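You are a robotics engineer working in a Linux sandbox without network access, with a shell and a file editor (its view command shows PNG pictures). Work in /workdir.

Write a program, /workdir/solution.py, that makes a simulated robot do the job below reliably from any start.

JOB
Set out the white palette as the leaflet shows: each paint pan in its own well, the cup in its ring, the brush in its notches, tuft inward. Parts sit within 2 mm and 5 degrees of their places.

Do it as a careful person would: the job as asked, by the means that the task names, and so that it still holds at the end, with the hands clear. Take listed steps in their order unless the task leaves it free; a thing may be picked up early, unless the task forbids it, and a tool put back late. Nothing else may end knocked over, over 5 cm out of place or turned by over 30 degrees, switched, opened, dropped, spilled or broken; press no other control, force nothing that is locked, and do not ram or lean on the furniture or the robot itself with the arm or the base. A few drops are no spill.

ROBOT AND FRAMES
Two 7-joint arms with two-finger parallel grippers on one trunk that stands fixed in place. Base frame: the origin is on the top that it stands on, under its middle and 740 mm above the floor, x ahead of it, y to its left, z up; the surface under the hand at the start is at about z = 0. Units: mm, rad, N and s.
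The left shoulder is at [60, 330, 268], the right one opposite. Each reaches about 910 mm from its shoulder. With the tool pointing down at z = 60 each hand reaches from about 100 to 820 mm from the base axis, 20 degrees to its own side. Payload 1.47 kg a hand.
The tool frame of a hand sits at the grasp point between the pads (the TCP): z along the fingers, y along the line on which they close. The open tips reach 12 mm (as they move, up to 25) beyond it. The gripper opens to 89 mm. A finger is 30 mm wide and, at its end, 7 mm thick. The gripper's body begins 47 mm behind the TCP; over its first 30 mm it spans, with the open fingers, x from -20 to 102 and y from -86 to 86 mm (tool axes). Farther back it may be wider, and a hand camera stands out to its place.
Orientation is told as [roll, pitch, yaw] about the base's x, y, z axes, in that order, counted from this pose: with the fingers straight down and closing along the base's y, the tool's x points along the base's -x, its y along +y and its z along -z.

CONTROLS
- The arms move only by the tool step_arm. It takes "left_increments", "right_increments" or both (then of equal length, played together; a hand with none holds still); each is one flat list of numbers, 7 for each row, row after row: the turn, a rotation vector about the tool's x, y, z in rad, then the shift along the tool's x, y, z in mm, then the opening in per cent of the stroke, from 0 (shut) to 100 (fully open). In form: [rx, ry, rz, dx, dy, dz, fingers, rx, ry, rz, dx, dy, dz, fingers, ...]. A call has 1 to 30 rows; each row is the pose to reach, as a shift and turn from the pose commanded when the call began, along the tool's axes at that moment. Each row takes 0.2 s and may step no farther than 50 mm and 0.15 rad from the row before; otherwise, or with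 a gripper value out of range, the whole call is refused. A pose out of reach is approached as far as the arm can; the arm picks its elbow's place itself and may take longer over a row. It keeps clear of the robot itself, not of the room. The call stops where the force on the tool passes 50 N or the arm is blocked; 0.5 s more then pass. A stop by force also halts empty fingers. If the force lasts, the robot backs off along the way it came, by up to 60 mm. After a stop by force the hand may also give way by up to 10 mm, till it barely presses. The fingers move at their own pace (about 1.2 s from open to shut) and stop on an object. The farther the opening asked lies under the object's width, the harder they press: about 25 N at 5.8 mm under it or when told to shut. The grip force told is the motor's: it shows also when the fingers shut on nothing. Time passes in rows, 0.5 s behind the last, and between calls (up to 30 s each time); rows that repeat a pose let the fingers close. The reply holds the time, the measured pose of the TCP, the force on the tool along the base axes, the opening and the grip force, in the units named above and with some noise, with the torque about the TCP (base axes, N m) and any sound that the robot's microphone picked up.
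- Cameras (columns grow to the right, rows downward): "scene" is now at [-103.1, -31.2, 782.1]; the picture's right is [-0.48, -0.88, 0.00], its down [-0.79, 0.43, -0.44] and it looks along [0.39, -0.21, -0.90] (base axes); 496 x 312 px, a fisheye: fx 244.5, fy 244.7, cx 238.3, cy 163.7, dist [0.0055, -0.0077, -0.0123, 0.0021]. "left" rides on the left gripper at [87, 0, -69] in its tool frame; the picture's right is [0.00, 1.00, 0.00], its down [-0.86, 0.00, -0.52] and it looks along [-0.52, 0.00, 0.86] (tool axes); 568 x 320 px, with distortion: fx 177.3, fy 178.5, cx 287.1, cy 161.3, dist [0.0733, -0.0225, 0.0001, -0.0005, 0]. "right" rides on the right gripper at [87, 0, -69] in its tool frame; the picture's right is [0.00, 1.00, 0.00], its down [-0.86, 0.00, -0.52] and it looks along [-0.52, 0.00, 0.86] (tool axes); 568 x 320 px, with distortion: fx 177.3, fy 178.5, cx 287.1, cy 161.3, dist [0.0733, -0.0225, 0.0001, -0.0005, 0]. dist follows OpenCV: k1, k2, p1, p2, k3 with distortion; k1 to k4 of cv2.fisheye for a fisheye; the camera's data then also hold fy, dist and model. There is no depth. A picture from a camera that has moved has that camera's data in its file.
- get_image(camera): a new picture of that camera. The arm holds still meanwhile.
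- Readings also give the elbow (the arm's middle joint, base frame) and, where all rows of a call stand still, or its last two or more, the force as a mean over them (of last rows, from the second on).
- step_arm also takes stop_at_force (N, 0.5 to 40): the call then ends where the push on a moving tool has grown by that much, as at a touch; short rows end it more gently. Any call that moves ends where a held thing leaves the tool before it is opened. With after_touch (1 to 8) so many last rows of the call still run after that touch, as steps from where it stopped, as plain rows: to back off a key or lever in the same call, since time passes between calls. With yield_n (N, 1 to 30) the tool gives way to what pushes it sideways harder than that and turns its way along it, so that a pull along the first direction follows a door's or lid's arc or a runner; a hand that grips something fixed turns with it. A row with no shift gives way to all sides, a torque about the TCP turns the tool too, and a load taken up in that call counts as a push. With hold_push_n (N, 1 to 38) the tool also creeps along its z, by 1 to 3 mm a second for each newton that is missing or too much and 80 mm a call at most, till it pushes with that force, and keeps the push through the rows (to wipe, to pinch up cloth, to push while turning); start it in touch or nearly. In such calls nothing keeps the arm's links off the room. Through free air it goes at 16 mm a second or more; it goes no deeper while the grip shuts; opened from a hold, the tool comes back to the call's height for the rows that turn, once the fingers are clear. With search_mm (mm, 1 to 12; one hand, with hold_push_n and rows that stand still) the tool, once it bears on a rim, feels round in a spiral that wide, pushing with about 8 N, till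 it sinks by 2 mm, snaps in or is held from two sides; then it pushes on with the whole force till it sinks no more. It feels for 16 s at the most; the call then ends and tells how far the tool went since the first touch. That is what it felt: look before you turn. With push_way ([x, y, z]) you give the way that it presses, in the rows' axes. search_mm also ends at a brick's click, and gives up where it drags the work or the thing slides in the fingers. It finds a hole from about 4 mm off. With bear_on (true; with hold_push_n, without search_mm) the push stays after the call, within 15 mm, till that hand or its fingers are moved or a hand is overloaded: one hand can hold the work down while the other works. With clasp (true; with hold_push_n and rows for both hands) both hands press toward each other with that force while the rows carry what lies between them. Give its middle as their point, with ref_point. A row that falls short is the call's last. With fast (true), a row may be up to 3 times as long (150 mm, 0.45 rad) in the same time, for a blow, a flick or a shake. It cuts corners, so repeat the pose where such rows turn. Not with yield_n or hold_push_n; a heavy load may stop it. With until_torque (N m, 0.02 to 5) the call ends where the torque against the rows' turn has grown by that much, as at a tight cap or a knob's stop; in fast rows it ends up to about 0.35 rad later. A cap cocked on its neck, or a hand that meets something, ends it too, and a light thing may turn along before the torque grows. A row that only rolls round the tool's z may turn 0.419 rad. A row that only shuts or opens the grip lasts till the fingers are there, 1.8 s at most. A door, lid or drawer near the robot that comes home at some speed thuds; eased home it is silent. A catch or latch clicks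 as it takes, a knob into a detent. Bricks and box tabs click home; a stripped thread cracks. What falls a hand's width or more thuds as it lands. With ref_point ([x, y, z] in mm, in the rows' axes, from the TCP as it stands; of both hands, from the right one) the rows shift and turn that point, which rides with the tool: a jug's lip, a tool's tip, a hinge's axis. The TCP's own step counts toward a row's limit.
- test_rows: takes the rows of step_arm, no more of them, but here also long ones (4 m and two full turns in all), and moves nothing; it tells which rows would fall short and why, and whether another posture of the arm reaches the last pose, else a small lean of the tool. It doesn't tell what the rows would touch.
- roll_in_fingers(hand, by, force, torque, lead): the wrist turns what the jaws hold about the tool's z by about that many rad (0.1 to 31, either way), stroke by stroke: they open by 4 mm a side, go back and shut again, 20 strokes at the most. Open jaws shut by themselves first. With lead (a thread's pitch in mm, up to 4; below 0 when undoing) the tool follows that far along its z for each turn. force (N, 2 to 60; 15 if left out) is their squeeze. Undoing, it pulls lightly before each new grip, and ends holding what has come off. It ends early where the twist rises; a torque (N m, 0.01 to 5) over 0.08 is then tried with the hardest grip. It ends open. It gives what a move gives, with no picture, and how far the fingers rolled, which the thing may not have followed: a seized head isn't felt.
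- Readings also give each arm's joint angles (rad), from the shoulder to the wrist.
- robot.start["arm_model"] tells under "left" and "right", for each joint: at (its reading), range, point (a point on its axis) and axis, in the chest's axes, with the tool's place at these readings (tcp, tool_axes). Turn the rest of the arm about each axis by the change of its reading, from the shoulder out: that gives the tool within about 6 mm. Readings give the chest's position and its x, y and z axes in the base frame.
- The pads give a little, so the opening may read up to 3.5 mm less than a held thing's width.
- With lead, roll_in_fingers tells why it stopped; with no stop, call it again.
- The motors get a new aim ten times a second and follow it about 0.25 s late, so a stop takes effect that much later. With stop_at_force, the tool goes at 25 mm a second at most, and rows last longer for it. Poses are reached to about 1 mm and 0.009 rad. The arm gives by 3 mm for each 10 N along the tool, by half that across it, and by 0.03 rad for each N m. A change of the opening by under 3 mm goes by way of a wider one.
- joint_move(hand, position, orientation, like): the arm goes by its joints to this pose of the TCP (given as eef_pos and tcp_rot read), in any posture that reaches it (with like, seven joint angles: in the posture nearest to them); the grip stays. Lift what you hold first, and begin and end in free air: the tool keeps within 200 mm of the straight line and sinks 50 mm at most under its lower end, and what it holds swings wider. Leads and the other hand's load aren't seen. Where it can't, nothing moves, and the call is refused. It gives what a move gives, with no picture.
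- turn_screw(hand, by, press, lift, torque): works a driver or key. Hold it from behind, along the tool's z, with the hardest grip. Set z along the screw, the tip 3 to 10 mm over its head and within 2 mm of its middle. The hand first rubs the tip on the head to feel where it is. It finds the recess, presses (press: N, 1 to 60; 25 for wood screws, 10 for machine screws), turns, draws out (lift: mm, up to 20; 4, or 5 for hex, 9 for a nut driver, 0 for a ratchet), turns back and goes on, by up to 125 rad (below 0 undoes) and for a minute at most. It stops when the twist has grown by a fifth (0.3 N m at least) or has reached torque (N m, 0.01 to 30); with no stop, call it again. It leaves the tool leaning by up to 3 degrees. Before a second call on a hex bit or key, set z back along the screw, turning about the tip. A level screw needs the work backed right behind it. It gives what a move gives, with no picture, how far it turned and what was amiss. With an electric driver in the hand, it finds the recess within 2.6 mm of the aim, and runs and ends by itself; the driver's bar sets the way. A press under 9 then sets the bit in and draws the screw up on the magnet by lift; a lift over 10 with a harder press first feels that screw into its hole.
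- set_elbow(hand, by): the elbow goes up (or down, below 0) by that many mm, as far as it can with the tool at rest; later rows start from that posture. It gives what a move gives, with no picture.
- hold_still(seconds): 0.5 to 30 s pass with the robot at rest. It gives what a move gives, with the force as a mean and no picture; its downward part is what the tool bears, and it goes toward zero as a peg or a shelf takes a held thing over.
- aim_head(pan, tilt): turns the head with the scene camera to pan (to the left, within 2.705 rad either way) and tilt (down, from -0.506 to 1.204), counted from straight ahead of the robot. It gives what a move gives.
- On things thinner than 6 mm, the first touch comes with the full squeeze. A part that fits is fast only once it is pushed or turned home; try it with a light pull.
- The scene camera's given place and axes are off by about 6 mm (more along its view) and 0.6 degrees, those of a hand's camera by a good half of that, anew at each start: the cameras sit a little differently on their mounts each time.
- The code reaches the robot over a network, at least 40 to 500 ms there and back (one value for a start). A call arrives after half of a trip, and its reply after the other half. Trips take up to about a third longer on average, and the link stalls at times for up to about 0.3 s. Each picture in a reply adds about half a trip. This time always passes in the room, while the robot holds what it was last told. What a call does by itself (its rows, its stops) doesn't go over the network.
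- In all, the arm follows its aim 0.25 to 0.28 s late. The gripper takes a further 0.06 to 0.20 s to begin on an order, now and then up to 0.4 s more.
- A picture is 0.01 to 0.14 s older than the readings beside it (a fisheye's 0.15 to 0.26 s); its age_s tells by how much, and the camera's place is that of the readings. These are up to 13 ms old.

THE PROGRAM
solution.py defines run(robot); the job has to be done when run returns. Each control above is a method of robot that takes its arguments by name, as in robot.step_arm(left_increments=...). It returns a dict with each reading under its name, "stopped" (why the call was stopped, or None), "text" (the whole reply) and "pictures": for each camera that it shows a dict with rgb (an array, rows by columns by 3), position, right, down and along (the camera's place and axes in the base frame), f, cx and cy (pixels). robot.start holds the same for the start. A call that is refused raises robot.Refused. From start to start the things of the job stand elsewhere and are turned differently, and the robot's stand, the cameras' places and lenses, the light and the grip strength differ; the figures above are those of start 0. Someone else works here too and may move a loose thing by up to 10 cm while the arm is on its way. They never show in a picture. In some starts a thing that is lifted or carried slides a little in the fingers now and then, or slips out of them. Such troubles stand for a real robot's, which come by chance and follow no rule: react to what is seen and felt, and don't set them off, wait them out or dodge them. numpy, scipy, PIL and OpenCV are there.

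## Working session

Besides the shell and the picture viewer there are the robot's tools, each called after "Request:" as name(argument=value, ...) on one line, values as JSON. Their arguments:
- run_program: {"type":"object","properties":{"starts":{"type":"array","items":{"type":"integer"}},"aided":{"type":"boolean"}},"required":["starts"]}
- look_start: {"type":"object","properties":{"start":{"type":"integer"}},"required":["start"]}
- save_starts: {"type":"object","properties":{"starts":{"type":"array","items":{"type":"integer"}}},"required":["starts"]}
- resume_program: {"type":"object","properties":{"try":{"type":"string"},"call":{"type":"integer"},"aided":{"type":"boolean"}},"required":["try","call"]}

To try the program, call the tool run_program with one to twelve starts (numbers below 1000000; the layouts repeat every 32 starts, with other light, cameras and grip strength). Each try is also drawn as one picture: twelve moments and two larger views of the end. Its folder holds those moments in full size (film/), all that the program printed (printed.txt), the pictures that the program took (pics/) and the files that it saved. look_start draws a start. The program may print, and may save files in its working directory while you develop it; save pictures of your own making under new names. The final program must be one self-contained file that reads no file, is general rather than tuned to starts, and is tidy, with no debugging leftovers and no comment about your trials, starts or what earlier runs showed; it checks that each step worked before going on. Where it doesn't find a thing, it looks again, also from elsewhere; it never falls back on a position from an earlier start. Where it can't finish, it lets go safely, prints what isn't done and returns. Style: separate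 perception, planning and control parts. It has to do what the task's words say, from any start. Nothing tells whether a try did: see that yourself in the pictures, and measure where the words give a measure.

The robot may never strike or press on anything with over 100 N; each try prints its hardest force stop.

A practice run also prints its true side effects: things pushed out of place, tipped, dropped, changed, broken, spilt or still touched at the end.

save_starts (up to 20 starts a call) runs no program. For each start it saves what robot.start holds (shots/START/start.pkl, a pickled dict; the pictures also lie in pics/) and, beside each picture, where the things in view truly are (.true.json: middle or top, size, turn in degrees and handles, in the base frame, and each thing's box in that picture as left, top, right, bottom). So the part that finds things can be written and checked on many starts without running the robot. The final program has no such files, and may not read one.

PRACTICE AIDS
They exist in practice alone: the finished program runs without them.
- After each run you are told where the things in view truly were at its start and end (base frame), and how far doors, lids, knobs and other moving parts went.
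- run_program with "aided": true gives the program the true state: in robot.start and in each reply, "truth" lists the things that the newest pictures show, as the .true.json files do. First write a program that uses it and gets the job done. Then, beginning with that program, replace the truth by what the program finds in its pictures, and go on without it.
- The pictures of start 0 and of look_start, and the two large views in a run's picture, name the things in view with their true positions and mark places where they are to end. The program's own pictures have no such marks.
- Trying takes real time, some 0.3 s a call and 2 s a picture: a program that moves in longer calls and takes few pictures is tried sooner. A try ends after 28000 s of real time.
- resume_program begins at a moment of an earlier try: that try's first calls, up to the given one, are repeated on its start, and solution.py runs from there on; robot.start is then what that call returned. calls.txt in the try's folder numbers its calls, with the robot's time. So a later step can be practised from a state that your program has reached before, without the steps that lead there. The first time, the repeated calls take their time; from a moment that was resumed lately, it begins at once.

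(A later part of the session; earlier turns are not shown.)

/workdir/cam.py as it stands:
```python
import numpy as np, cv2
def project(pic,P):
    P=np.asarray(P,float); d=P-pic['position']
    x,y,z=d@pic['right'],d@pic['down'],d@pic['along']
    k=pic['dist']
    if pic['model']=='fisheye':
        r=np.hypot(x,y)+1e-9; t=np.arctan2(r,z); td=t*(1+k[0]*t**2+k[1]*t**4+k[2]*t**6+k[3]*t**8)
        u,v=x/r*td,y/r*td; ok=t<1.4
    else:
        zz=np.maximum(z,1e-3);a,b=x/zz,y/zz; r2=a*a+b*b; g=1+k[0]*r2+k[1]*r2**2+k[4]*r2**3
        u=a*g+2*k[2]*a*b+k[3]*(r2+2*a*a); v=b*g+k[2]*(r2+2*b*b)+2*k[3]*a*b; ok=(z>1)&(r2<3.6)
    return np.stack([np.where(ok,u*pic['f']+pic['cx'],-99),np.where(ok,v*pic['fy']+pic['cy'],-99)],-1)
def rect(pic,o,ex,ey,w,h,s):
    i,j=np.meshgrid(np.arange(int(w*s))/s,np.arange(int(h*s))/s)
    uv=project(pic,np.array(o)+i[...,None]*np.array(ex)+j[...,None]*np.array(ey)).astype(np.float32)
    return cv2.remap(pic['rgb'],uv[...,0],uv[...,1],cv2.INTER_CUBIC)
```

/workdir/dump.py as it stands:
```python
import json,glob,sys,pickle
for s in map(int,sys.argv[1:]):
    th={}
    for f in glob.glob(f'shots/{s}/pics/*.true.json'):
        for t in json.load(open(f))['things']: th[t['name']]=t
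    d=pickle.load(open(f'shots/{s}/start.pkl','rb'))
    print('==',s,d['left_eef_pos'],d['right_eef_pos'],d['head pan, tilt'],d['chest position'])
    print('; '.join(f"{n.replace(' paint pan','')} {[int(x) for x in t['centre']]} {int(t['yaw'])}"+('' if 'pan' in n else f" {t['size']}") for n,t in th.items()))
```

```bash
cd /workdir; cat ba0.py; python dump.py 0 1 2 3 4 5 6 7 8 9 10 11 12 13 14 15; python -c "
import pickle
d=pickle.load(open('shots/0/start.pkl','rb'))
print(d.keys()); print(d['arm_model']); print({k:v for k,v in d['pictures']['left'].items() if k!='rgb'})"
```

```text
import pickle,numpy as np,cv2,sys
from scipy.optimize import least_squares
from scipy.spatial.transform import Rotation as Rot
from scipy.ndimage import map_coordinates, gaussian_filter1d
np.set_printoptions(precision=3,suppress=True,linewidth=150)
def proj(pic,c,P):
    A=np.array([pic['right'],pic['down'],pic['along']])
    d=(P-pic['position'])@A.T-c[:3]
    d=d@Rot.from_rotvec(c[3:6]).as_matrix()
    k=pic['dist'];z=np.maximum(d[...,2],1e-3);a,b=d[...,0]/z,d[...,1]/z;r2=a*a+b*b
    g=1+(k[0]+c[9])*r2+(k[1]+c[10])*r2**2
    u=a*g+2*k[2]*a*b+k[3]*(r2+2*a*a); v=b*g+k[2]*(r2+2*b*b)+2*k[3]*a*b
    ok=r2<3.4
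    return np.stack([u*pic['f']*(1+c[6])+pic['cx']+c[7],v*pic['fy']*(1+c[6])*(1+c[11])+pic['cy']+c[8]],-1),ok
def rectpts(cx,cy,w,h,z,nx,ny,sign):
    P=[];N=[]
    for s in(-1,1):
        for t in np.linspace(-1,1,nx+2)[1:-1]: P.append([cx+t*w/2,cy+s*h/2,z]);N.append([0,s*sign,0])
        for t in np.linspace(-1,1,ny+2)[1:-1]: P.append([cx+s*w/2,cy+t*h/2,z]);N.append([s*sign,0,0])
    return P,N
def model(m):
    z,L,W,w,h,x0,pitch,y0,y1=m
    P,N=rectpts(0,0,L,W,z,40,24,1);K=[0]*len(P)
    for i in range(6):
        for y in(y0,y1):
            p,n=rectpts(x0+pitch*i,y,w,h,z,3,5,-1);P+=p;N+=n;K+=[1]*len(p)
    return np.array(P),np.array(N,float),np.array(K)   # N points to dark side
def world(p,P):
    R=Rot.from_euler('z',p[2]).as_matrix();return P@R.T+[p[0],p[1],0]
def measure(pic,c,Pw,Nw,rng):
    g=pic['g'];T=np.cross([0,0,1],Nw)
    uv,ok=proj(pic,c,Pw);t=proj(pic,c,Pw+.1*T)[0]-uv;t/=np.linalg.norm(t,axis=1)[:,None]+1e-12
    n=np.stack([-t[:,1],t[:,0]],1);n*=np.sign(((proj(pic,c,Pw+.1*Nw)[0]-uv)*n).sum(1))[:,None]
    s=np.arange(-rng-2,rng+2.01,.25)
    X=uv[:,None,None]+s[None,:,None,None]*n[:,None,None]+np.array([-1,0,1])[None,None,:,None]*t[:,None,None]
    pr=map_coordinates(g,[X[...,1],X[...,0]],order=3,mode='nearest',prefilter=False).mean(2)
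    d=-gaussian_filter1d(pr,1.5,axis=1,order=1)*4
    d[:,:8]=0;d[:,-8:]=0
    i=d.argmax(1).clip(1,len(s)-2);k=np.arange(len(i));a,b,cc=d[k,i-1],d[k,i],d[k,i+1]
    off=s[i]+.25*.5*(a-cc)/(a-2*b+cc-1e-9)
    ok&=(b>3)&(uv[:,0]>4)&(uv[:,0]<563)&(uv[:,1]>4)&(uv[:,1]<315)&(abs(off)<rng-.3)&(pr.min(1)>35)&(pr[:,:8].mean(1)>90)
    return uv+off[:,None]*n,n,ok
if __name__=='__main__':
    from scipy.ndimage import spline_filter
    L=pickle.load(open('runs/003_start0/log.pkl','rb'))
    pics=[l['pic'] for l in L if l['tag'] in('pal',)]
    for p in pics:p['g']=spline_filter(p['rgb'].astype(float).mean(2))
    x=np.r_[np.zeros(12),271,-3,np.radians(-91),18,270,150,20.2,31.2,-112,33,0,-50]
    for it,rng in enumerate([8,8,6,4,3,2,2,2]):
        P,N,K=model(x[15:]);Pw=world(x[12:15],P);Nw=world([0,0,x[14]],N)
        obs=[]
        for p in pics:
            q,n,ok=measure(p,x[:12],Pw,Nw,rng)
            ok&=(K==1)|(((p['position']-Pw)*Nw).sum(1)<0)
            if it<2: ok&=K==0
            obs.append((q,n,ok))
        sig=np.r_[3,3,3,.006,.006,.006,np.array([.02,3,3,.02,.01,.005])*(1 if it>2 else .01),5,5,.1,10,.01,.5,np.ones(6)*(2 if it>3 else .01)]
        x00=np.r_[np.zeros(12),271,-3,np.radians(-91),18,270,150,20.2,31.2,-112,33,0,-50]
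        def res(x,sp=False):
            Pw=world(x[12:15],model(x[15:])[0])
            r=[((proj(p,x[:12],Pw[ok])[0]-q[ok])*n[ok]).sum(1) for p,(q,n,ok) in zip(pics,obs)]
            if sp: return r
            return np.r_[np.concatenate(r)/.3,(x-x00)/sig]
        s=least_squares(res,x,loss='soft_l1',x_scale=sig);x=s.x
        print(x,[ (len(r),round(float(np.median(abs(r))),2)) for r in res(x,True)])
    print(np.sqrt(np.diag(np.linalg.inv(s.jac.T@s.jac))))
    pickle.dump(x,open('x0.pkl','wb'))
== 0 [526.6, 72.0, 264.2] [467.5, -471.8, 321.1] [-0.501, 1.112] [-0.0, 0.0, 267.9]
watercolour palette [271, -3, 15] -91 [270.0, 150.0, 30.0]; yellow [401, 50, 6] -28; orange [350, 256, 6] -49; red [127, -70, 6] 164; pink [275, 256, 6] 58; purple [86, -130, 6] 52; blue [333, -418, 6] -3; green [147, -149, 6] -63; beige [397, 125, 6] 175; brown [152, 232, 6] 166; grey [472, 295, 6] -125; black [320, -243, 6] -81; small water cup [383, 198, 17] -172 [40.0, 40.0, 34.0]; watercolour brush [394, -268, 15] 13 [9.0, 9.0, 159.0]; palette leaflet [577, 7, 133] -91 [420.0, 193.0, 265.0]; easel mast [360, -480, 6] 0 [280.0, 20.0, 12.0]
== 1 [435.7, 156.0, 299.2] [427.7, -265.2, 263.5] [0.302, 1.176] [-0.1, -0.1, 268.0]
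watercolour palette [244, 27, 15] 179 [270.0, 150.0, 30.0]; yellow [140, 218, 6] -106; orange [259, 162, 6] 179; red [249, -226, 6] 147; pink [140, 286, 6] 168; purple [289, -127, 6] 9; blue [120, -203, 6] 121; teal [371, -266, 6] 135; green [193, -112, 6] -121; beige [257, 366, 6] 159; brown [240, 276, 6] -107; grey [363, 250, 6] -151; black [436, -188, 6] -129; small water cup [322, 382, 17] -94 [40.0, 40.0, 34.0]; watercolour brush [347, -149, 15] 0 [9.0, 9.0, 159.0]; palette leaflet [555, 69, 133] -79 [420.0, 193.0, 265.0]
== 2 [68.5, 730.3, 349.8] [385.5, 68.8, 310.5] [0.227, 1.201] [0.1, 0.1, 268.1]
watercolour palette [181, 549, 15] 79 [270.0, 150.0, 30.0]; yellow [355, 580, 6] 118; orange [338, 812, 6] 82; red [115, 217, 6] -69; pink [260, 858, 6] 38; purple [199, 146, 6] 56; blue [250, 354, 6] 24; teal [338, 64, 6] 77; green [305, 329, 6] -88; beige [473, 743, 6] -90; brown [379, 413, 6] 115; grey [377, 652, 6] -120; black [311, 147, 6] -74; small water cup [227, 747, 17] 149 [40.0, 40.0, 34.0]; watercolour brush [416, 248, 15] 4 [9.0, 9.0, 159.0]; easel mast [360, 20, 6] 0 [280.0, 20.0, 12.0]
== 3 [387.5, 55.6, 286.5] [448.7, -300.8, 243.3] [-0.469, 1.026] [0.1, 0.0, 268.0]
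watercolour palette [333, -8, 15] -89 [270.0, 150.0, 30.0]; yellow [526, 236, 6] -89; orange [318, 325, 6] 42; red [168, -2, 6] 14; pink [425, 227, 6] 85; purple [298, -200, 6] -129; teal [233, -397, 6] 31; green [173, -97, 6] -121; beige [314, 260, 6] -152; brown [248, 186, 6] -16; grey [309, 188, 6] 60; black [334, -289, 6] -81; small water cup [190, 230, 17] -19 [40.0, 40.0, 34.0]; watercolour brush [406, -254, 15] 12 [9.0, 9.0, 159.0]; brush rest [408, -268, 9] -78 [90.0, 28.0, 17.0]; palette leaflet [570, -88, 133] -85 [420.0, 193.0, 265.0]
== 4 [377.7, 103.5, 307.9] [387.9, -252.4, 299.5] [-0.291, 0.953] [0.1, -0.0, 267.9]
watercolour palette [286, -4, 15] -90 [270.0, 150.0, 30.0]; yellow [151, 287, 6] 13; orange [294, 170, 6] 68; red [420, 31, 6] 158; pink [307, 290, 6] 18; purple [300, -279, 6] -6; blue [502, -264, 6] -108; teal [109, -72, 6] 9; green [178, -170, 6] -96; beige [398, 199, 6] 125; brown [160, -105, 6] -145; grey [138, 29, 6] 47; black [232, -364, 6] -64; small water cup [68, 160, 17] 66 [40.0, 40.0, 34.0]; watercolour brush [383, -196, 15] 1 [9.0, 9.0, 159.0]; palette leaflet [554, 43, 133] -92 [420.0, 193.0, 265.0]
== 5 [371.5, 124.1, 309.2] [382.0, -261.4, 317.1] [-0.028, 1.175] [-0.0, 0.0, 268.0]
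watercolour palette [183, 91, 15] 84 [270.0, 150.0, 30.0]; yellow [370, 371, 6] 110; orange [189, 492, 6] 170; red [147, -265, 6] -23; pink [358, 495, 6] -11; purple [300, -291, 6] 162; blue [116, -90, 6] 158; teal [410, -135, 6] 98; green [174, -115, 6] -86; beige [331, 270, 6] -78; brown [348, 157, 6] -93; grey [332, 43, 6] 16; black [401, -257, 6] -101; small water cup [38, 205, 17] 21 [40.0, 40.0, 34.0]; watercolour brush [343, -81, 15] -12 [9.0, 9.0, 159.0]; palette leaflet [567, 148, 133] -87 [420.0, 193.0, 265.0]
== 6 [446.1, 122.9, 281.2] [348.7, -178.2, 347.0] [0.209, 0.998] [-0.0, -0.1, 267.9]
watercolour palette [276, 105, 15] 91 [270.0, 150.0, 30.0]; yellow [333, 485, 6] 57; orange [304, -76, 6] 116; red [263, -162, 6] 84; pink [153, 21, 6] 139; purple [433, -274, 6] -177; blue [357, -335, 6] -31; teal [213, -325, 6] -40; green [245, -85, 6] -77; beige [288, 396, 6] -3; brown [467, 369, 6] 95; grey [264, 339, 6] -118; black [188, -214, 6] -110; small water cup [222, 453, 17] 99 [40.0, 40.0, 34.0]; watercolour brush [366, -175, 15] 14 [9.0, 9.0, 159.0]; palette leaflet [546, 71, 133] -95 [420.0, 193.0, 265.0]
== 7 [432.1, 166.4, 275.9] [439.3, -145.2, 275.5] [-0.168, 0.817] [-0.1, -0.0, 267.8]
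watercolour palette [140, 116, 15] -89 [270.0, 150.0, 30.0]; yellow [174, 418, 6] -93; orange [283, 98, 6] 42; red [218, -182, 6] -94; pink [337, 251, 6] 70; purple [346, -170, 6] 89; blue [124, -62, 6] 37; teal [107, -193, 6] 114; green [268, -27, 6] -107; beige [402, 297, 6] -177; brown [287, 392, 6] -138; grey [367, 58, 6] 140; black [218, -241, 6] -68; small water cup [237, 523, 17] 104 [40.0, 40.0, 34.0]; watercolour brush [354, -52, 15] -35 [9.0, 9.0, 159.0]; palette leaflet [541, 130, 133] -87 [420.0, 193.0, 265.0]
== 8 [68.2, 730.4, 301.3] [387.5, 57.5, 333.8] [0.641, 1.014] [0.0, -0.1, 267.9]
watercolour palette [237, 487, 15] -177 [270.0, 150.0, 30.0]; yellow [48, 664, 6] 70; orange [417, 474, 6] 173; red [273, 210, 6] 154; pink [123, 654, 6] -67; purple [319, 264, 6] -20; blue [179, 224, 6] -80; teal [228, 354, 6] -158; green [181, 314, 6] -95; beige [33, 770, 6] 5; brown [200, 815, 6] -165; grey [389, 639, 6] 35; black [228, 153, 6] -123; small water cup [346, 782, 17] -145 [40.0, 40.0, 34.0]; watercolour brush [391, 288, 15] -9 [9.0, 9.0, 159.0]; easel mast [360, 20, 6] 0 [280.0, 20.0, 12.0]
== 9 [386.2, 254.8, 343.2] [445.4, -125.3, 242.5] [0.185, 0.82] [-0.1, -0.1, 268.0]
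watercolour palette [278, 82, 15] -93 [270.0, 150.0, 30.0]; yellow [124, 18, 6] -158; orange [213, 370, 6] -99; red [149, -256, 6] -173; pink [280, 286, 6] 50; purple [234, -286, 6] -162; blue [139, 119, 6] -152; teal [164, -94, 6] 75; green [288, -118, 6] -110; beige [227, 448, 6] -69; brown [108, 184, 6] -59; grey [163, 225, 6] 168; black [336, -176, 6] -58; small water cup [370, 290, 17] 177 [40.0, 40.0, 34.0]; watercolour brush [411, -103, 15] -5 [9.0, 9.0, 159.0]; brush rest [409, -118, 9] -95 [90.0, 28.0, 17.0]
== 10 [456.7, 75.2, 265.7] [418.0, -273.2, 336.3] [-0.347, 1.201] [0.2, -0.0, 268.0]
watercolour palette [254, 55, 15] -91 [270.0, 150.0, 30.0]; yellow [197, 234, 6] -83; orange [207, 290, 6] 37; red [227, -121, 6] 73; blue [38, -138, 6] 3; teal [292, -383, 6] 57; green [95, -52, 6] -111; beige [90, 189, 6] -119; brown [54, 120, 6] 29; black [236, -338, 6] -113; small water cup [310, 259, 17] 151 [40.0, 40.0, 34.0]; watercolour brush [312, -212, 15] 15 [9.0, 9.0, 159.0]; palette leaflet [480, 55, 133] -86 [420.0, 193.0, 265.0]; brush rest [316, -226, 9] -75 [90.0, 28.0, 17.0]; easel mast [310, -430, 6] 0 [280.0, 20.0, 12.0]; easel leg [304, -485, 6] 3 [12.0, 18.0, 266.0]
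== 11 [68.2, 730.5, 294.8] [454.2, 89.5, 272.9] [0.522, 0.976] [0.1, 0.1, 267.9]
watercolour palette [325, 483, 15] 93 [270.0, 150.0, 30.0]; yellow [155, 781, 6] 89; orange [104, 580, 6] -18; red [144, 142, 6] -27; pink [225, 787, 6] -174; purple [198, 356, 6] 10; blue [295, 244, 6] -91; teal [174, 525, 6] -27; green [124, 416, 6] -106; beige [166, 596, 6] -173; brown [122, 649, 6] 135; grey [411, 731, 6] -87; black [179, 217, 6] -104; small water cup [370, 674, 17] -136 [40.0, 40.0, 34.0]; watercolour brush [377, 191, 15] -3 [9.0, 9.0, 159.0]; easel mast [360, 20, 6] 0 [280.0, 20.0, 12.0]
== 12 [440.8, 141.0, 262.8] [371.9, -122.8, 317.5] [0.005, 1.199] [0.0, 0.1, 268.1]
watercolour palette [304, 90, 15] -97 [270.0, 150.0, 30.0]; yellow [443, 452, 6] 134; orange [229, 292, 6] 178; red [484, -160, 6] 63; purple [92, -177, 6] -20; blue [238, -151, 6] -90; teal [294, -154, 6] -58; green [329, -87, 6] -83; beige [345, 390, 6] -103; brown [306, 520, 6] 21; grey [359, 279, 6] -71; black [223, -268, 6] -80; small water cup [159, 202, 17] 35 [40.0, 40.0, 34.0]; watercolour brush [386, -177, 15] -8 [9.0, 9.0, 159.0]; palette leaflet [543, 135, 133] -95 [420.0, 193.0, 265.0]; brush rest [383, -191, 9] -98 [90.0, 28.0, 17.0]
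== 13 [443.2, 132.9, 265.5] [398.4, -235.6, 334.5] [-0.279, 0.808] [0.1, 0.1, 268.0]
watercolour palette [295, 30, 15] -90 [270.0, 150.0, 30.0]; yellow [292, 337, 6] 105; orange [405, 231, 6] -73; pink [433, 293, 6] -69; purple [301, -380, 6] -116; blue [170, -79, 6] -99; teal [470, -250, 6] 93; green [274, -198, 6] -101; beige [175, 122, 6] 18; brown [229, 348, 6] -51; grey [185, 31, 6] 97; black [313, -249, 6] -80; small water cup [430, 349, 17] 25 [40.0, 40.0, 34.0]; watercolour brush [378, -231, 15] -10 [9.0, 9.0, 159.0]; palette leaflet [572, 17, 133] -94 [420.0, 193.0, 265.0]; brush rest [375, -245, 9] -100 [90.0, 28.0, 17.0]
== 14 [462.8, -10.0, 312.3] [373.8, -273.2, 349.8] [-0.424, 1.002] [-0.2, -0.0, 268.1]
watercolour palette [330, -82, 15] 93 [270.0, 150.0, 30.0]; yellow [259, 217, 6] -66; orange [459, 276, 6] 82; red [205, -70, 6] 30; pink [215, 301, 6] 22; purple [189, -221, 6] -89; blue [309, -284, 6] 98; green [178, -326, 6] -84; beige [337, 264, 6] 150; brown [293, 114, 6] 151; grey [120, 170, 6] 53; black [431, -412, 6] -70; small water cup [424, 124, 17] 125 [40.0, 40.0, 34.0]; watercolour brush [369, -394, 15] -9 [9.0, 9.0, 159.0]; palette leaflet [557, -138, 133] -85 [420.0, 193.0, 265.0]; brush rest [366, -409, 9] -99 [90.0, 28.0, 17.0]
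== 15 [374.7, 113.3, 327.3] [412.4, -210.2, 291.9] [0.035, 1.201] [-0.0, 0.0, 267.9]
watercolour palette [294, 25, 15] -89 [270.0, 150.0, 30.0]; yellow [123, 51, 6] -126; orange [383, 376, 6] -26; red [112, -159, 6] 159; pink [283, 242, 6] 172; purple [357, -170, 6] -92; blue [110, -70, 6] 138; teal [176, 2, 6] 176; green [307, -160, 6] -106; beige [125, 204, 6] 39; brown [157, 301, 6] -28; grey [141, 119, 6] 27; black [262, -206, 6] -110; small water cup [502, 285, 17] -76 [40.0, 40.0, 34.0]; watercolour brush [414, -264, 15] 1 [9.0, 9.0, 159.0]; brush rest [413, -279, 9] -89 [90.0, 28.0, 17.0]
dict_keys(['stopped', 'text', 'clock', 'left_eef_pos', 'left_tcp_rot', 'left_ft_force', 'left_moment', 'left_gripper_width', 'left_grip_force', 'left_joint angles', 'left_elbow', 'right_eef_pos', 'right_tcp_rot', 'right_ft_force', 'right_moment', 'right_gripper_width', 'right_grip_force', 'right_joint angles', 'right_elbow', 'chest position', 'chest axes', 'head pan, tilt', 'pictures', 'arm_model'])
{'left': {'at': [0.06528, 0.21677, 0.49201, 1.69646, -0.10716, 1.25489, -2.5604], 'range': [[-3.05433, 3.05433], [-2.02458, 2.05949], [-3.05433, 3.05433], [-0.05236, 3.15905], [-3.05433, 3.05433], [-1.65806, 3.10669], [-3.05433, 3.05433]], 'point': [[60.0, 330.0, 0.0], [60.0, 330.0, 0.0], [122.9, 325.9, 286.2], [166.4, 298.2, 276.2], [463.1, 113.4, 243.1], [463.1, 113.4, 243.1], [526.7, 71.7, 146.1]], 'axis': [[0.0, 0.0, -1.0], [0.0652, 0.9979, 0.0], [-0.2147, 0.014, -0.9766], [0.5177, 0.8495, -0.1016], [-0.7947, 0.5215, 0.3106], [0.5486, 0.8361, 0.0], [0.0, 0.0001, 1.0]], 'slides': [False, False, False, False, False, False, False], 'tcp': [526.7, 71.7, -3.7], 'tool_axes': [[-1.0, -0.0005, 0.0], [-0.0005, 1.0, -0.0001], [0.0, -0.0001, -1.0]]}, 'right': {'at': [-1.14005, -0.22462, 0.7196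, 1.94796, 0.15097, 1.36537, 2.67681], 'range': [[-3.05433, 3.05433], [-2.02458, 2.05949], [-3.05433, 3.05433], [-0.05236, 3.15905], [-3.05433, 3.05433], [-1.65806, 3.10669], [-3.05433, 3.05433]], 'point': [[60.0, -330.0, 0.0], [60.0, -330.0, 0.0], [32.8, -270.7, 285.7], [80.3, -291.2, 294.5], [399.3, -437.9, 299.9], [399.3, -437.9, 299.9], [467.4, -471.9, 202.9]], 'axis': [[0.0, 0.0, 1.0], [0.9087, 0.4176, 0.0], [-0.093, 0.2023, 0.9749], [0.4151, 0.8979, -0.1467], [0.8756, -0.4381, -0.2033], [0.4475, 0.8943, 0.0004], [0.0008, 0.0001, -1.0]], 'slides': [False, False, False, False, False, False, False], 'tcp': [467.5, -471.9, 53.1], 'tool_axes': [[-1.0, -0.0008, -0.0008], [-0.0008, 1.0, 0.0001], [0.0008, 0.0001, -1.0]]}}
{'position': array([439.5,  72. , 333.1]), 'right': array([-9.e-04,  1.e+00, -4.e-04]), 'down': array([0.856 , 0.001 , 0.5169]), 'along': array([ 5.169e-01,  2.000e-04, -8.560e-01]), 'f': 177.3, 'cx': 287.1, 'cy': 161.3, 'fy': 178.5, 'dist': array([ 0.0733, -0.0225,  0.0001, -0.0005,  0.    ]), 'model': 'radial', 'age_s': 0.043}
```

View /workdir/start0/pics/000_scene.png

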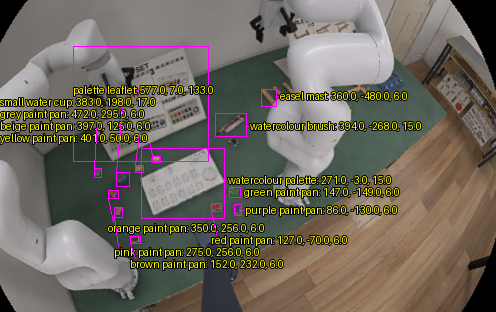

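```bash
cd /workdir; python - <<'E'
import pickle,cv2,numpy as np
L=pickle.load(open('runs/007_start0/log.pkl','rb'))
print([l['tag'] for l in L])
sel=[l for l in L if l['tag'] in('yellow hover','beige hover','beige over','orange hover','orange over','cup hover','cup over','brush hover','brush over','end','beige near','pink over')]
ims=[]
for l in sel:
    im=np.ascontiguousarray(l['pic']['rgb'][...,::-1]);cv2.putText(im,l['tag'],(4,14),0,.55,(0,255,255),1);ims.append(im)
cv2.imwrite('v/a.png',np.vstack([np.hstack(ims[i:i+3]) for i in range(0,12,3)]))
L=pickle.load(open('runs/006_start0/log.pkl','rb'))
print([(l['tag'],l['cam']) for l in L])
ims=[cv2.resize(l['pic']['rgb'][...,::-1],None,fx=1.7,fy=1.7,interpolation=cv2.INTER_CUBIC) for l in L if l['cam']=='scene'][:4]
cv2.imwrite('v/b.png',np.vstack([np.hstack(ims[i:i+2]) for i in range(0,4,2)]))
E
```

```text
['yellow hover', 'yellow low', 'yellow grasp', 'yellow lift', 'yellow over', 'yellow near', 'yellow seat', 'yellow done', 'beige hover', 'beige low', 'beige grasp', 'beige lift', 'beige over', 'beige near', 'beige seat', 'beige done', 'orange hover', 'orange low', 'orange grasp', 'orange lift', 'orange over', 'orange near', 'orange seat', 'orange done', 'pink hover', 'pink low', 'pink grasp', 'pink lift', 'pink over', 'pink near', 'pink seat', 'pink done', 'cup hover', 'cup low', 'cup grasp', 'cup lift', 'cup over', 'cup near', 'cup seat', 'cup done', 'brush hover', 'brush low', 'brush grasp', 'brush lift', 'brush over', 'brush near', 'brush seat', 'brush done', 'end']
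[('', 'scene'), ('', 'scene'), ('', 'scene'), ('', 'scene'), ('', 'scene'), ('', 'scene')]
```

View /workdir/v/a.png

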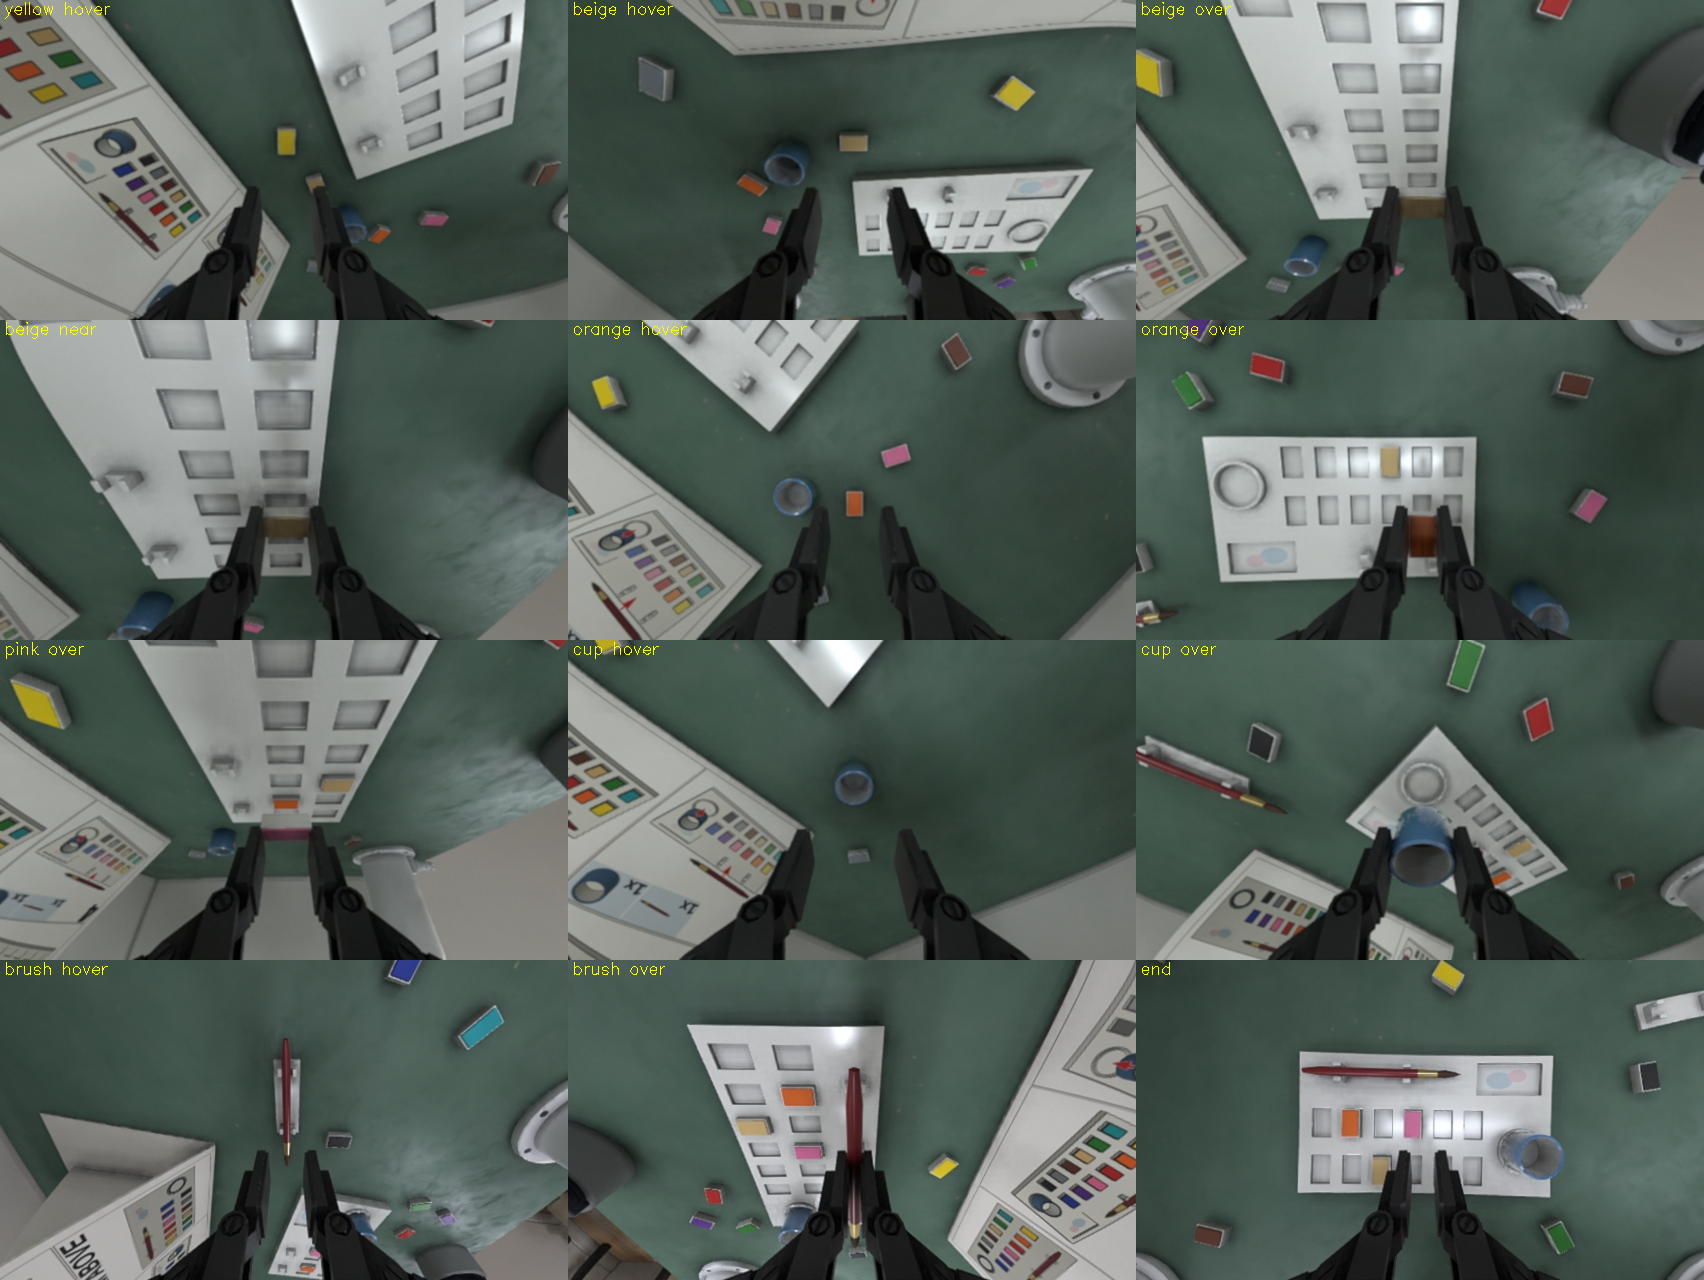

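View /workdir/v/b.png

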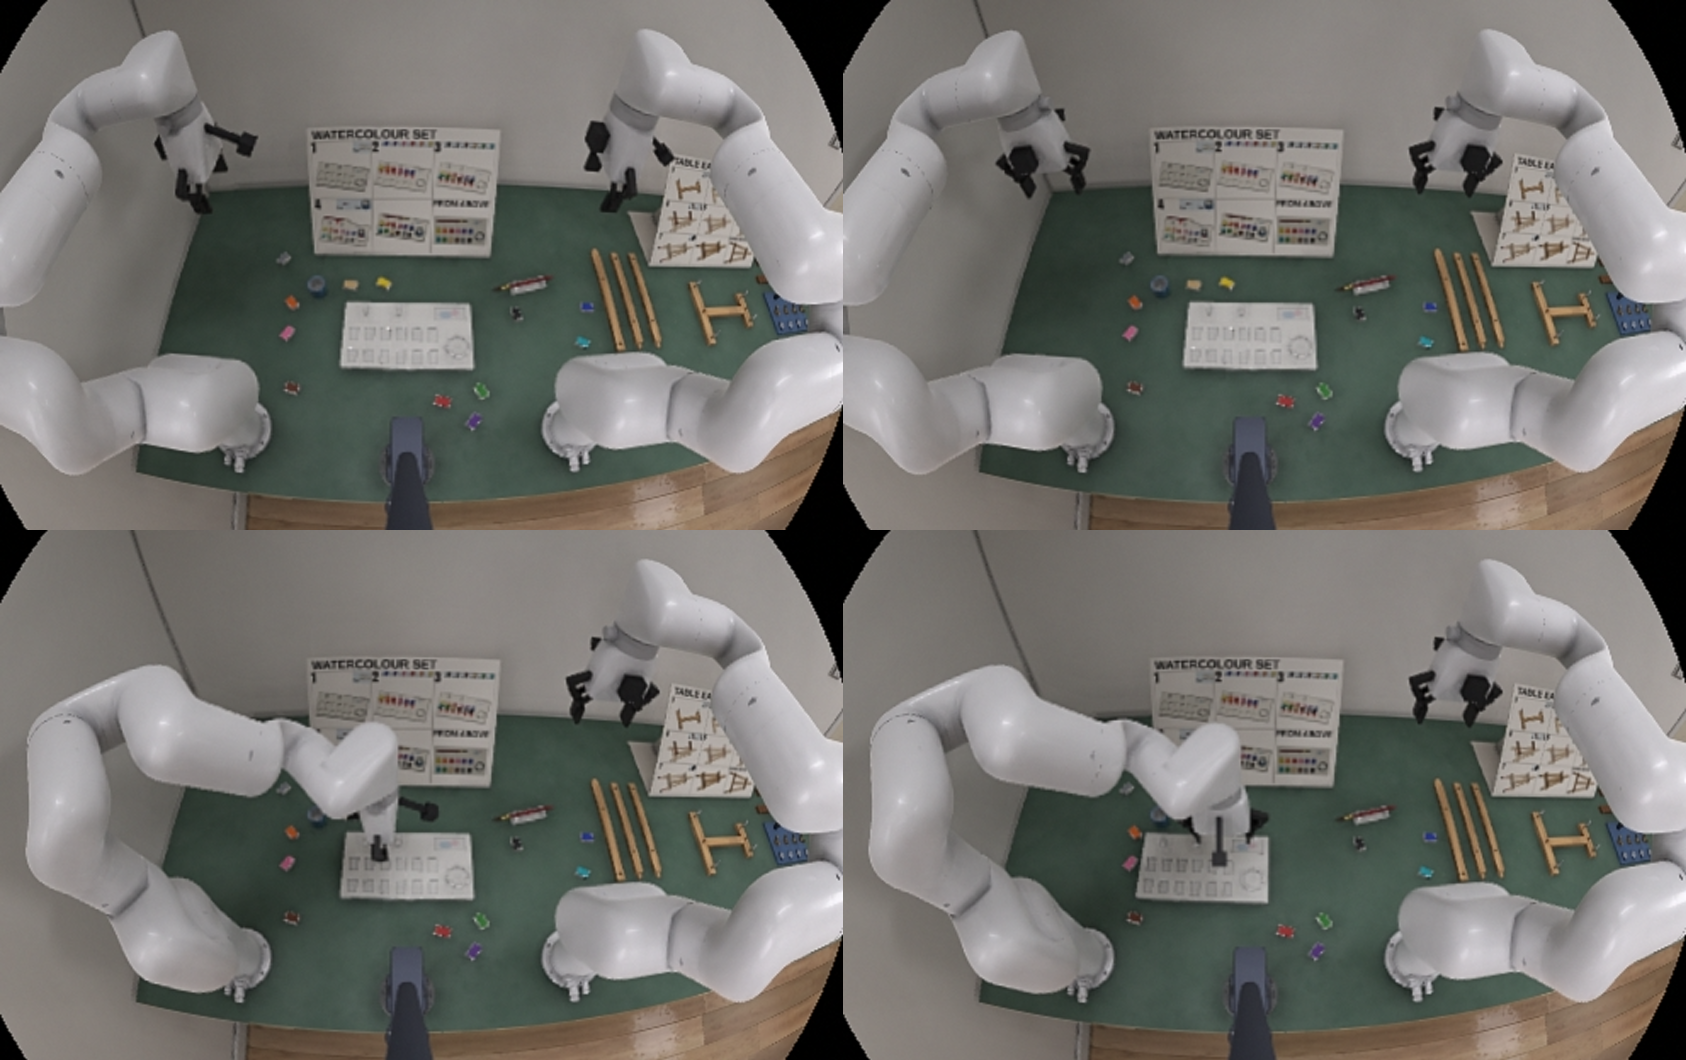

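```bash
cd /workdir; ls shots/0/pics; cat > col0.py <<'E'
import pickle,json,glob,numpy as np,cv2
from cam import project
np.set_printoptions(precision=2,suppress=True,linewidth=170)
rows={}
ims=[]
for s in range(16):
    d=pickle.load(open(f'shots/{s}/start.pkl','rb'))
    out=[]
    for c in('scene','left','right'):
        p=d['pictures'][c];im=cv2.GaussianBlur(p['rgb'].astype(np.float32),(0,0),1.2)
        l=np.log(im+4);g=l[...,1]-l[...,0];b=l[...,1]-l[...,2]
        m=(g>.15)&(b>-.02)&(im[...,1]>25)
        t=np.median(im[m],0)
        w=im[(im.min(2)>110)&(abs(g)<.15)];w=np.median(w,0)
        out.append(f"{c[0]} tab {t.round()} g {np.percentile(g[m],[5,50,95])} b {np.median(b[m]):.2f} wh {np.log(w[1]/w[0]):.2f} {np.log(w[1]/w[2]):.2f}")
    print(s,' | '.join(out))
    ims.append(d['pictures']['left']['rgb'][...,::-1])
cv2.imwrite('v/a.png',cv2.resize(np.vstack([np.hstack(ims[i:i+4]) for i in range(0,16,4)]),None,fx=.8,fy=.8,interpolation=cv2.INTER_AREA))
E
python col0.py
```

```text
000_left.json
000_left.png
000_left.true.json
000_right.json
000_right.png
000_right.true.json
000_scene.json
000_scene.png
000_scene.true.json
0 s tab [65. 80. 71.] g [0.17 0.2  0.22] b 0.11 wh -0.03 0.01 | l tab [56. 72. 63.] g [0.21 0.24 0.27] b 0.12 wh 0.01 0.04 | r tab [69. 88. 79.] g [0.18 0.22 0.25] b 0.09 wh -0.01 0.00
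1 s tab [71. 88. 79.] g [0.17 0.2  0.22] b 0.10 wh -0.03 0.01 | l tab [72. 86. 75.] g [0.16 0.18 0.2 ] b 0.14 wh -0.05 0.04 | r tab [64. 82. 73.] g [0.19 0.23 0.25] b 0.10 wh -0.01 0.01
2 s tab [67. 80. 66.] g [0.15 0.16 0.17] b 0.18 wh -0.08 0.06 | l tab [63. 76. 65.] g [0.16 0.18 0.2 ] b 0.15 wh -0.05 0.07 | r tab [76. 91. 77.] g [0.15 0.17 0.19] b 0.16 wh -0.07 0.07
3 s tab [66. 80. 68.] g [0.17 0.19 0.21] b 0.16 wh -0.04 0.05 | l tab [58. 74. 64.] g [0.2  0.23 0.24] b 0.14 wh -0.01 0.04 | r tab [70. 86. 74.] g [0.17 0.2  0.22] b 0.15 wh -0.03 0.05
4 s tab [62. 77. 66.] g [0.17 0.2  0.23] b 0.15 wh -0.03 0.05 | l tab [54. 67. 57.] g [0.18 0.21 0.23] b 0.16 wh -0.02 0.06 | r tab [59. 73. 62.] g [0.16 0.19 0.22] b 0.14 wh -0.04 0.05
5 s tab [54. 65. 55.] g [0.15 0.16 0.18] b 0.15 wh -0.07 0.03 | l tab [66. 79. 69.] g [0.15 0.17 0.19] b 0.14 wh -0.06 0.04 | r tab [63. 77. 69.] g [0.16 0.19 0.22] b 0.11 wh -0.04 0.01
6 s tab [ 85. 103.  86.] g [0.16 0.18 0.2 ] b 0.17 wh -0.04 0.06 | l tab [68. 83. 70.] g [0.16 0.18 0.2 ] b 0.16 wh -0.05 0.07 | r tab [69. 83. 70.] g [0.15 0.17 0.19] b 0.16 wh -0.06 0.05
7 s tab [63. 78. 68.] g [0.17 0.21 0.23] b 0.14 wh -0.03 0.03 | l tab [67. 81. 69.] g [0.15 0.18 0.2 ] b 0.16 wh -0.06 0.07 | r tab [80. 98. 83.] g [0.16 0.19 0.21] b 0.15 wh -0.05 0.07
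8 s tab [60. 73. 62.] g [0.16 0.18 0.2 ] b 0.15 wh -0.04 0.05 | l tab [68. 99. 64.] g [0.16 0.3  0.84] b 0.12 wh -0.13 0.11 | r tab [72. 86. 71.] g [0.15 0.16 0.18] b 0.18 wh -0.06 0.09
9 s tab [57. 72. 66.] g [0.18 0.23 0.26] b 0.09 wh -0.00 -0.00 | l tab [68. 83. 72.] g [0.16 0.18 0.21] b 0.14 wh -0.04 0.05 | r tab [61. 76. 65.] g [0.16 0.2  0.22] b 0.14 wh -0.04 0.04
10 s tab [69. 84. 74.] g [0.16 0.18 0.2 ] b 0.12 wh -0.05 0.02 | l tab [61. 79. 75.] g [0.22 0.26 0.28] b 0.05 wh 0.03 -0.03 | r tab [69. 87. 81.] g [0.19 0.22 0.25] b 0.07 wh -0.00 -0.02
11 s tab [70. 82. 67.] g [0.15 0.15 0.16] b 0.20 wh -0.11 0.08 | l tab [66. 78. 66.] g [0.15 0.16 0.18] b 0.16 wh -0.07 0.07 | r tab [69. 84. 73.] g [0.16 0.19 0.22] b 0.14 wh -0.04 0.06
12 s tab [59. 73. 63.] g [0.17 0.2  0.22] b 0.13 wh -0.03 0.01 | l tab [50. 64. 52.] g [0.2  0.23 0.25] b 0.18 wh -0.01 0.08 | r tab [62. 77. 66.] g [0.17 0.2  0.22] b 0.14 wh -0.03 0.04
13 s tab [61. 76. 68.] g [0.17 0.21 0.23] b 0.11 wh -0.03 0.01 | l tab [54. 71. 64.] g [0.23 0.26 0.28] b 0.10 wh 0.02 0.01 | r tab [56. 71. 62.] g [0.18 0.21 0.23] b 0.12 wh -0.02 0.02
14 s tab [69. 84. 73.] g [0.16 0.18 0.21] b 0.13 wh -0.04 0.04 | l tab [52. 61. 50.] g [0.15 0.16 0.18] b 0.19 wh -0.08 0.08 | r tab [62. 75. 64.] g [0.15 0.18 0.2 ] b 0.15 wh -0.06 0.06
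15 s tab [74. 90. 81.] g [0.16 0.19 0.21] b 0.11 wh -0.04 0.01 | l tab [62. 77. 69.] g [0.18 0.2  0.22] b 0.11 wh -0.03 0.01 | r tab [60. 74. 65.] g [0.16 0.19 0.21] b 0.11 wh -0.05 0.02
```

View /workdir/v/a.png

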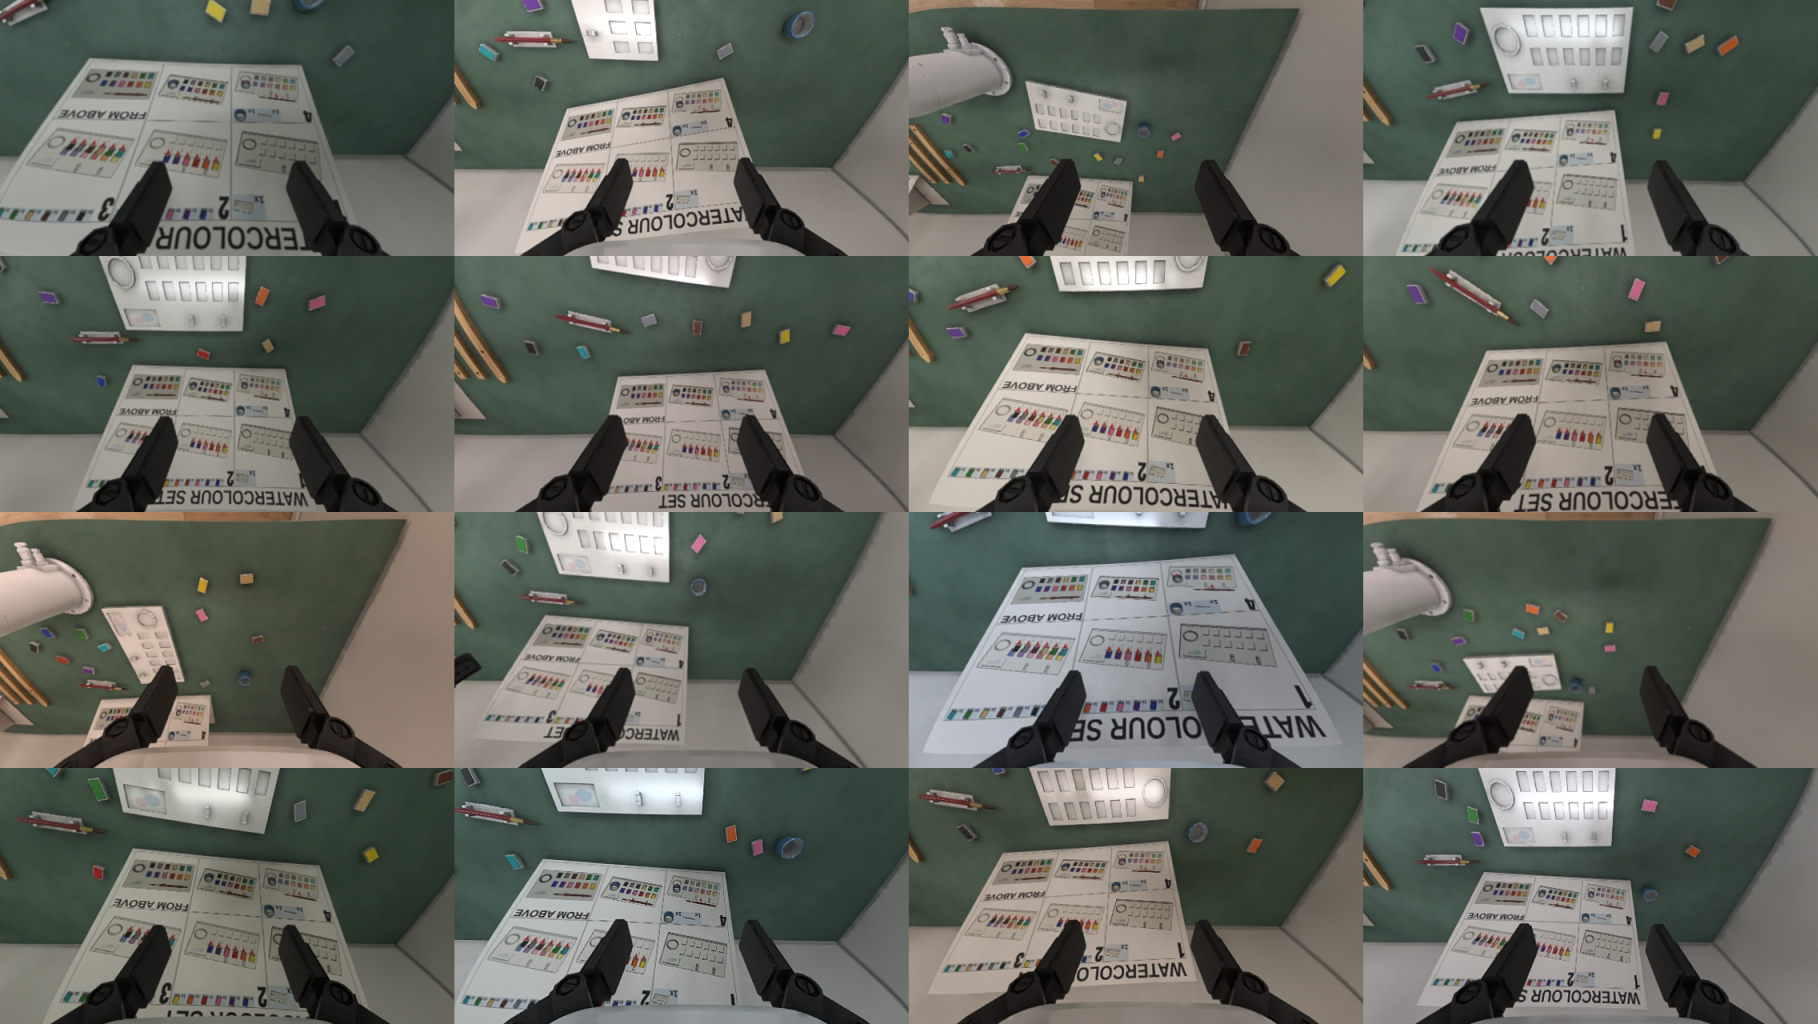

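```bash
cd /workdir; python - <<'E'
import pickle,cv2,numpy as np
L=pickle.load(open('runs/007_start0/log.pkl','rb'))
D={l['tag']:l for l in L}
ims=[]
for t in('cup low','cup grasp','cup near','cup done','brush low','brush grasp','brush near','brush done','beige low','beige grasp','beige lift','beige done'):
    im=D[t]['pic']['rgb'][...,::-1]
    im=im[(0 if 'brush' in t else 90):(320 if 'brush' in t else 280)]
    h=im.shape[0];im=im[:,287-int(h*.42):287+int(h*.42)]
    im=cv2.resize(im,(454,540),interpolation=cv2.INTER_CUBIC);cv2.putText(im,t,(4,14),0,.55,(0,255,255),1);ims.append(im)
cv2.imwrite('v/a.png',np.vstack([np.hstack(ims[i:i+4]) for i in range(0,12,4)]))
from cam import rect
l=D['end'];a=np.radians(-91.27);ex=np.array([np.cos(a),np.sin(a),0]);ey=np.array([-np.sin(a),np.cos(a),0])
im=rect(l['pic'],np.array([270,-2.2,28])+ex*-140+ey*80,ex,-ey,200,56,8)
L3=pickle.load(open('runs/003_start0/log.pkl','rb'));o=[im]
for l in [l for l in L3 if l['tag']=='brush'][:2]:
    a=np.radians(13+90);ex=np.array([np.cos(a),np.sin(a),0]);ey=np.array([-np.sin(a),np.cos(a),0])
    o.append(rect(l['pic'],np.array([394,-268,15])+ex*-97+ey*28,ex,-ey,200,56,8))
cv2.imwrite('v/b.png',np.vstack(o)[...,::-1])
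E
```

```text
(no output)
```

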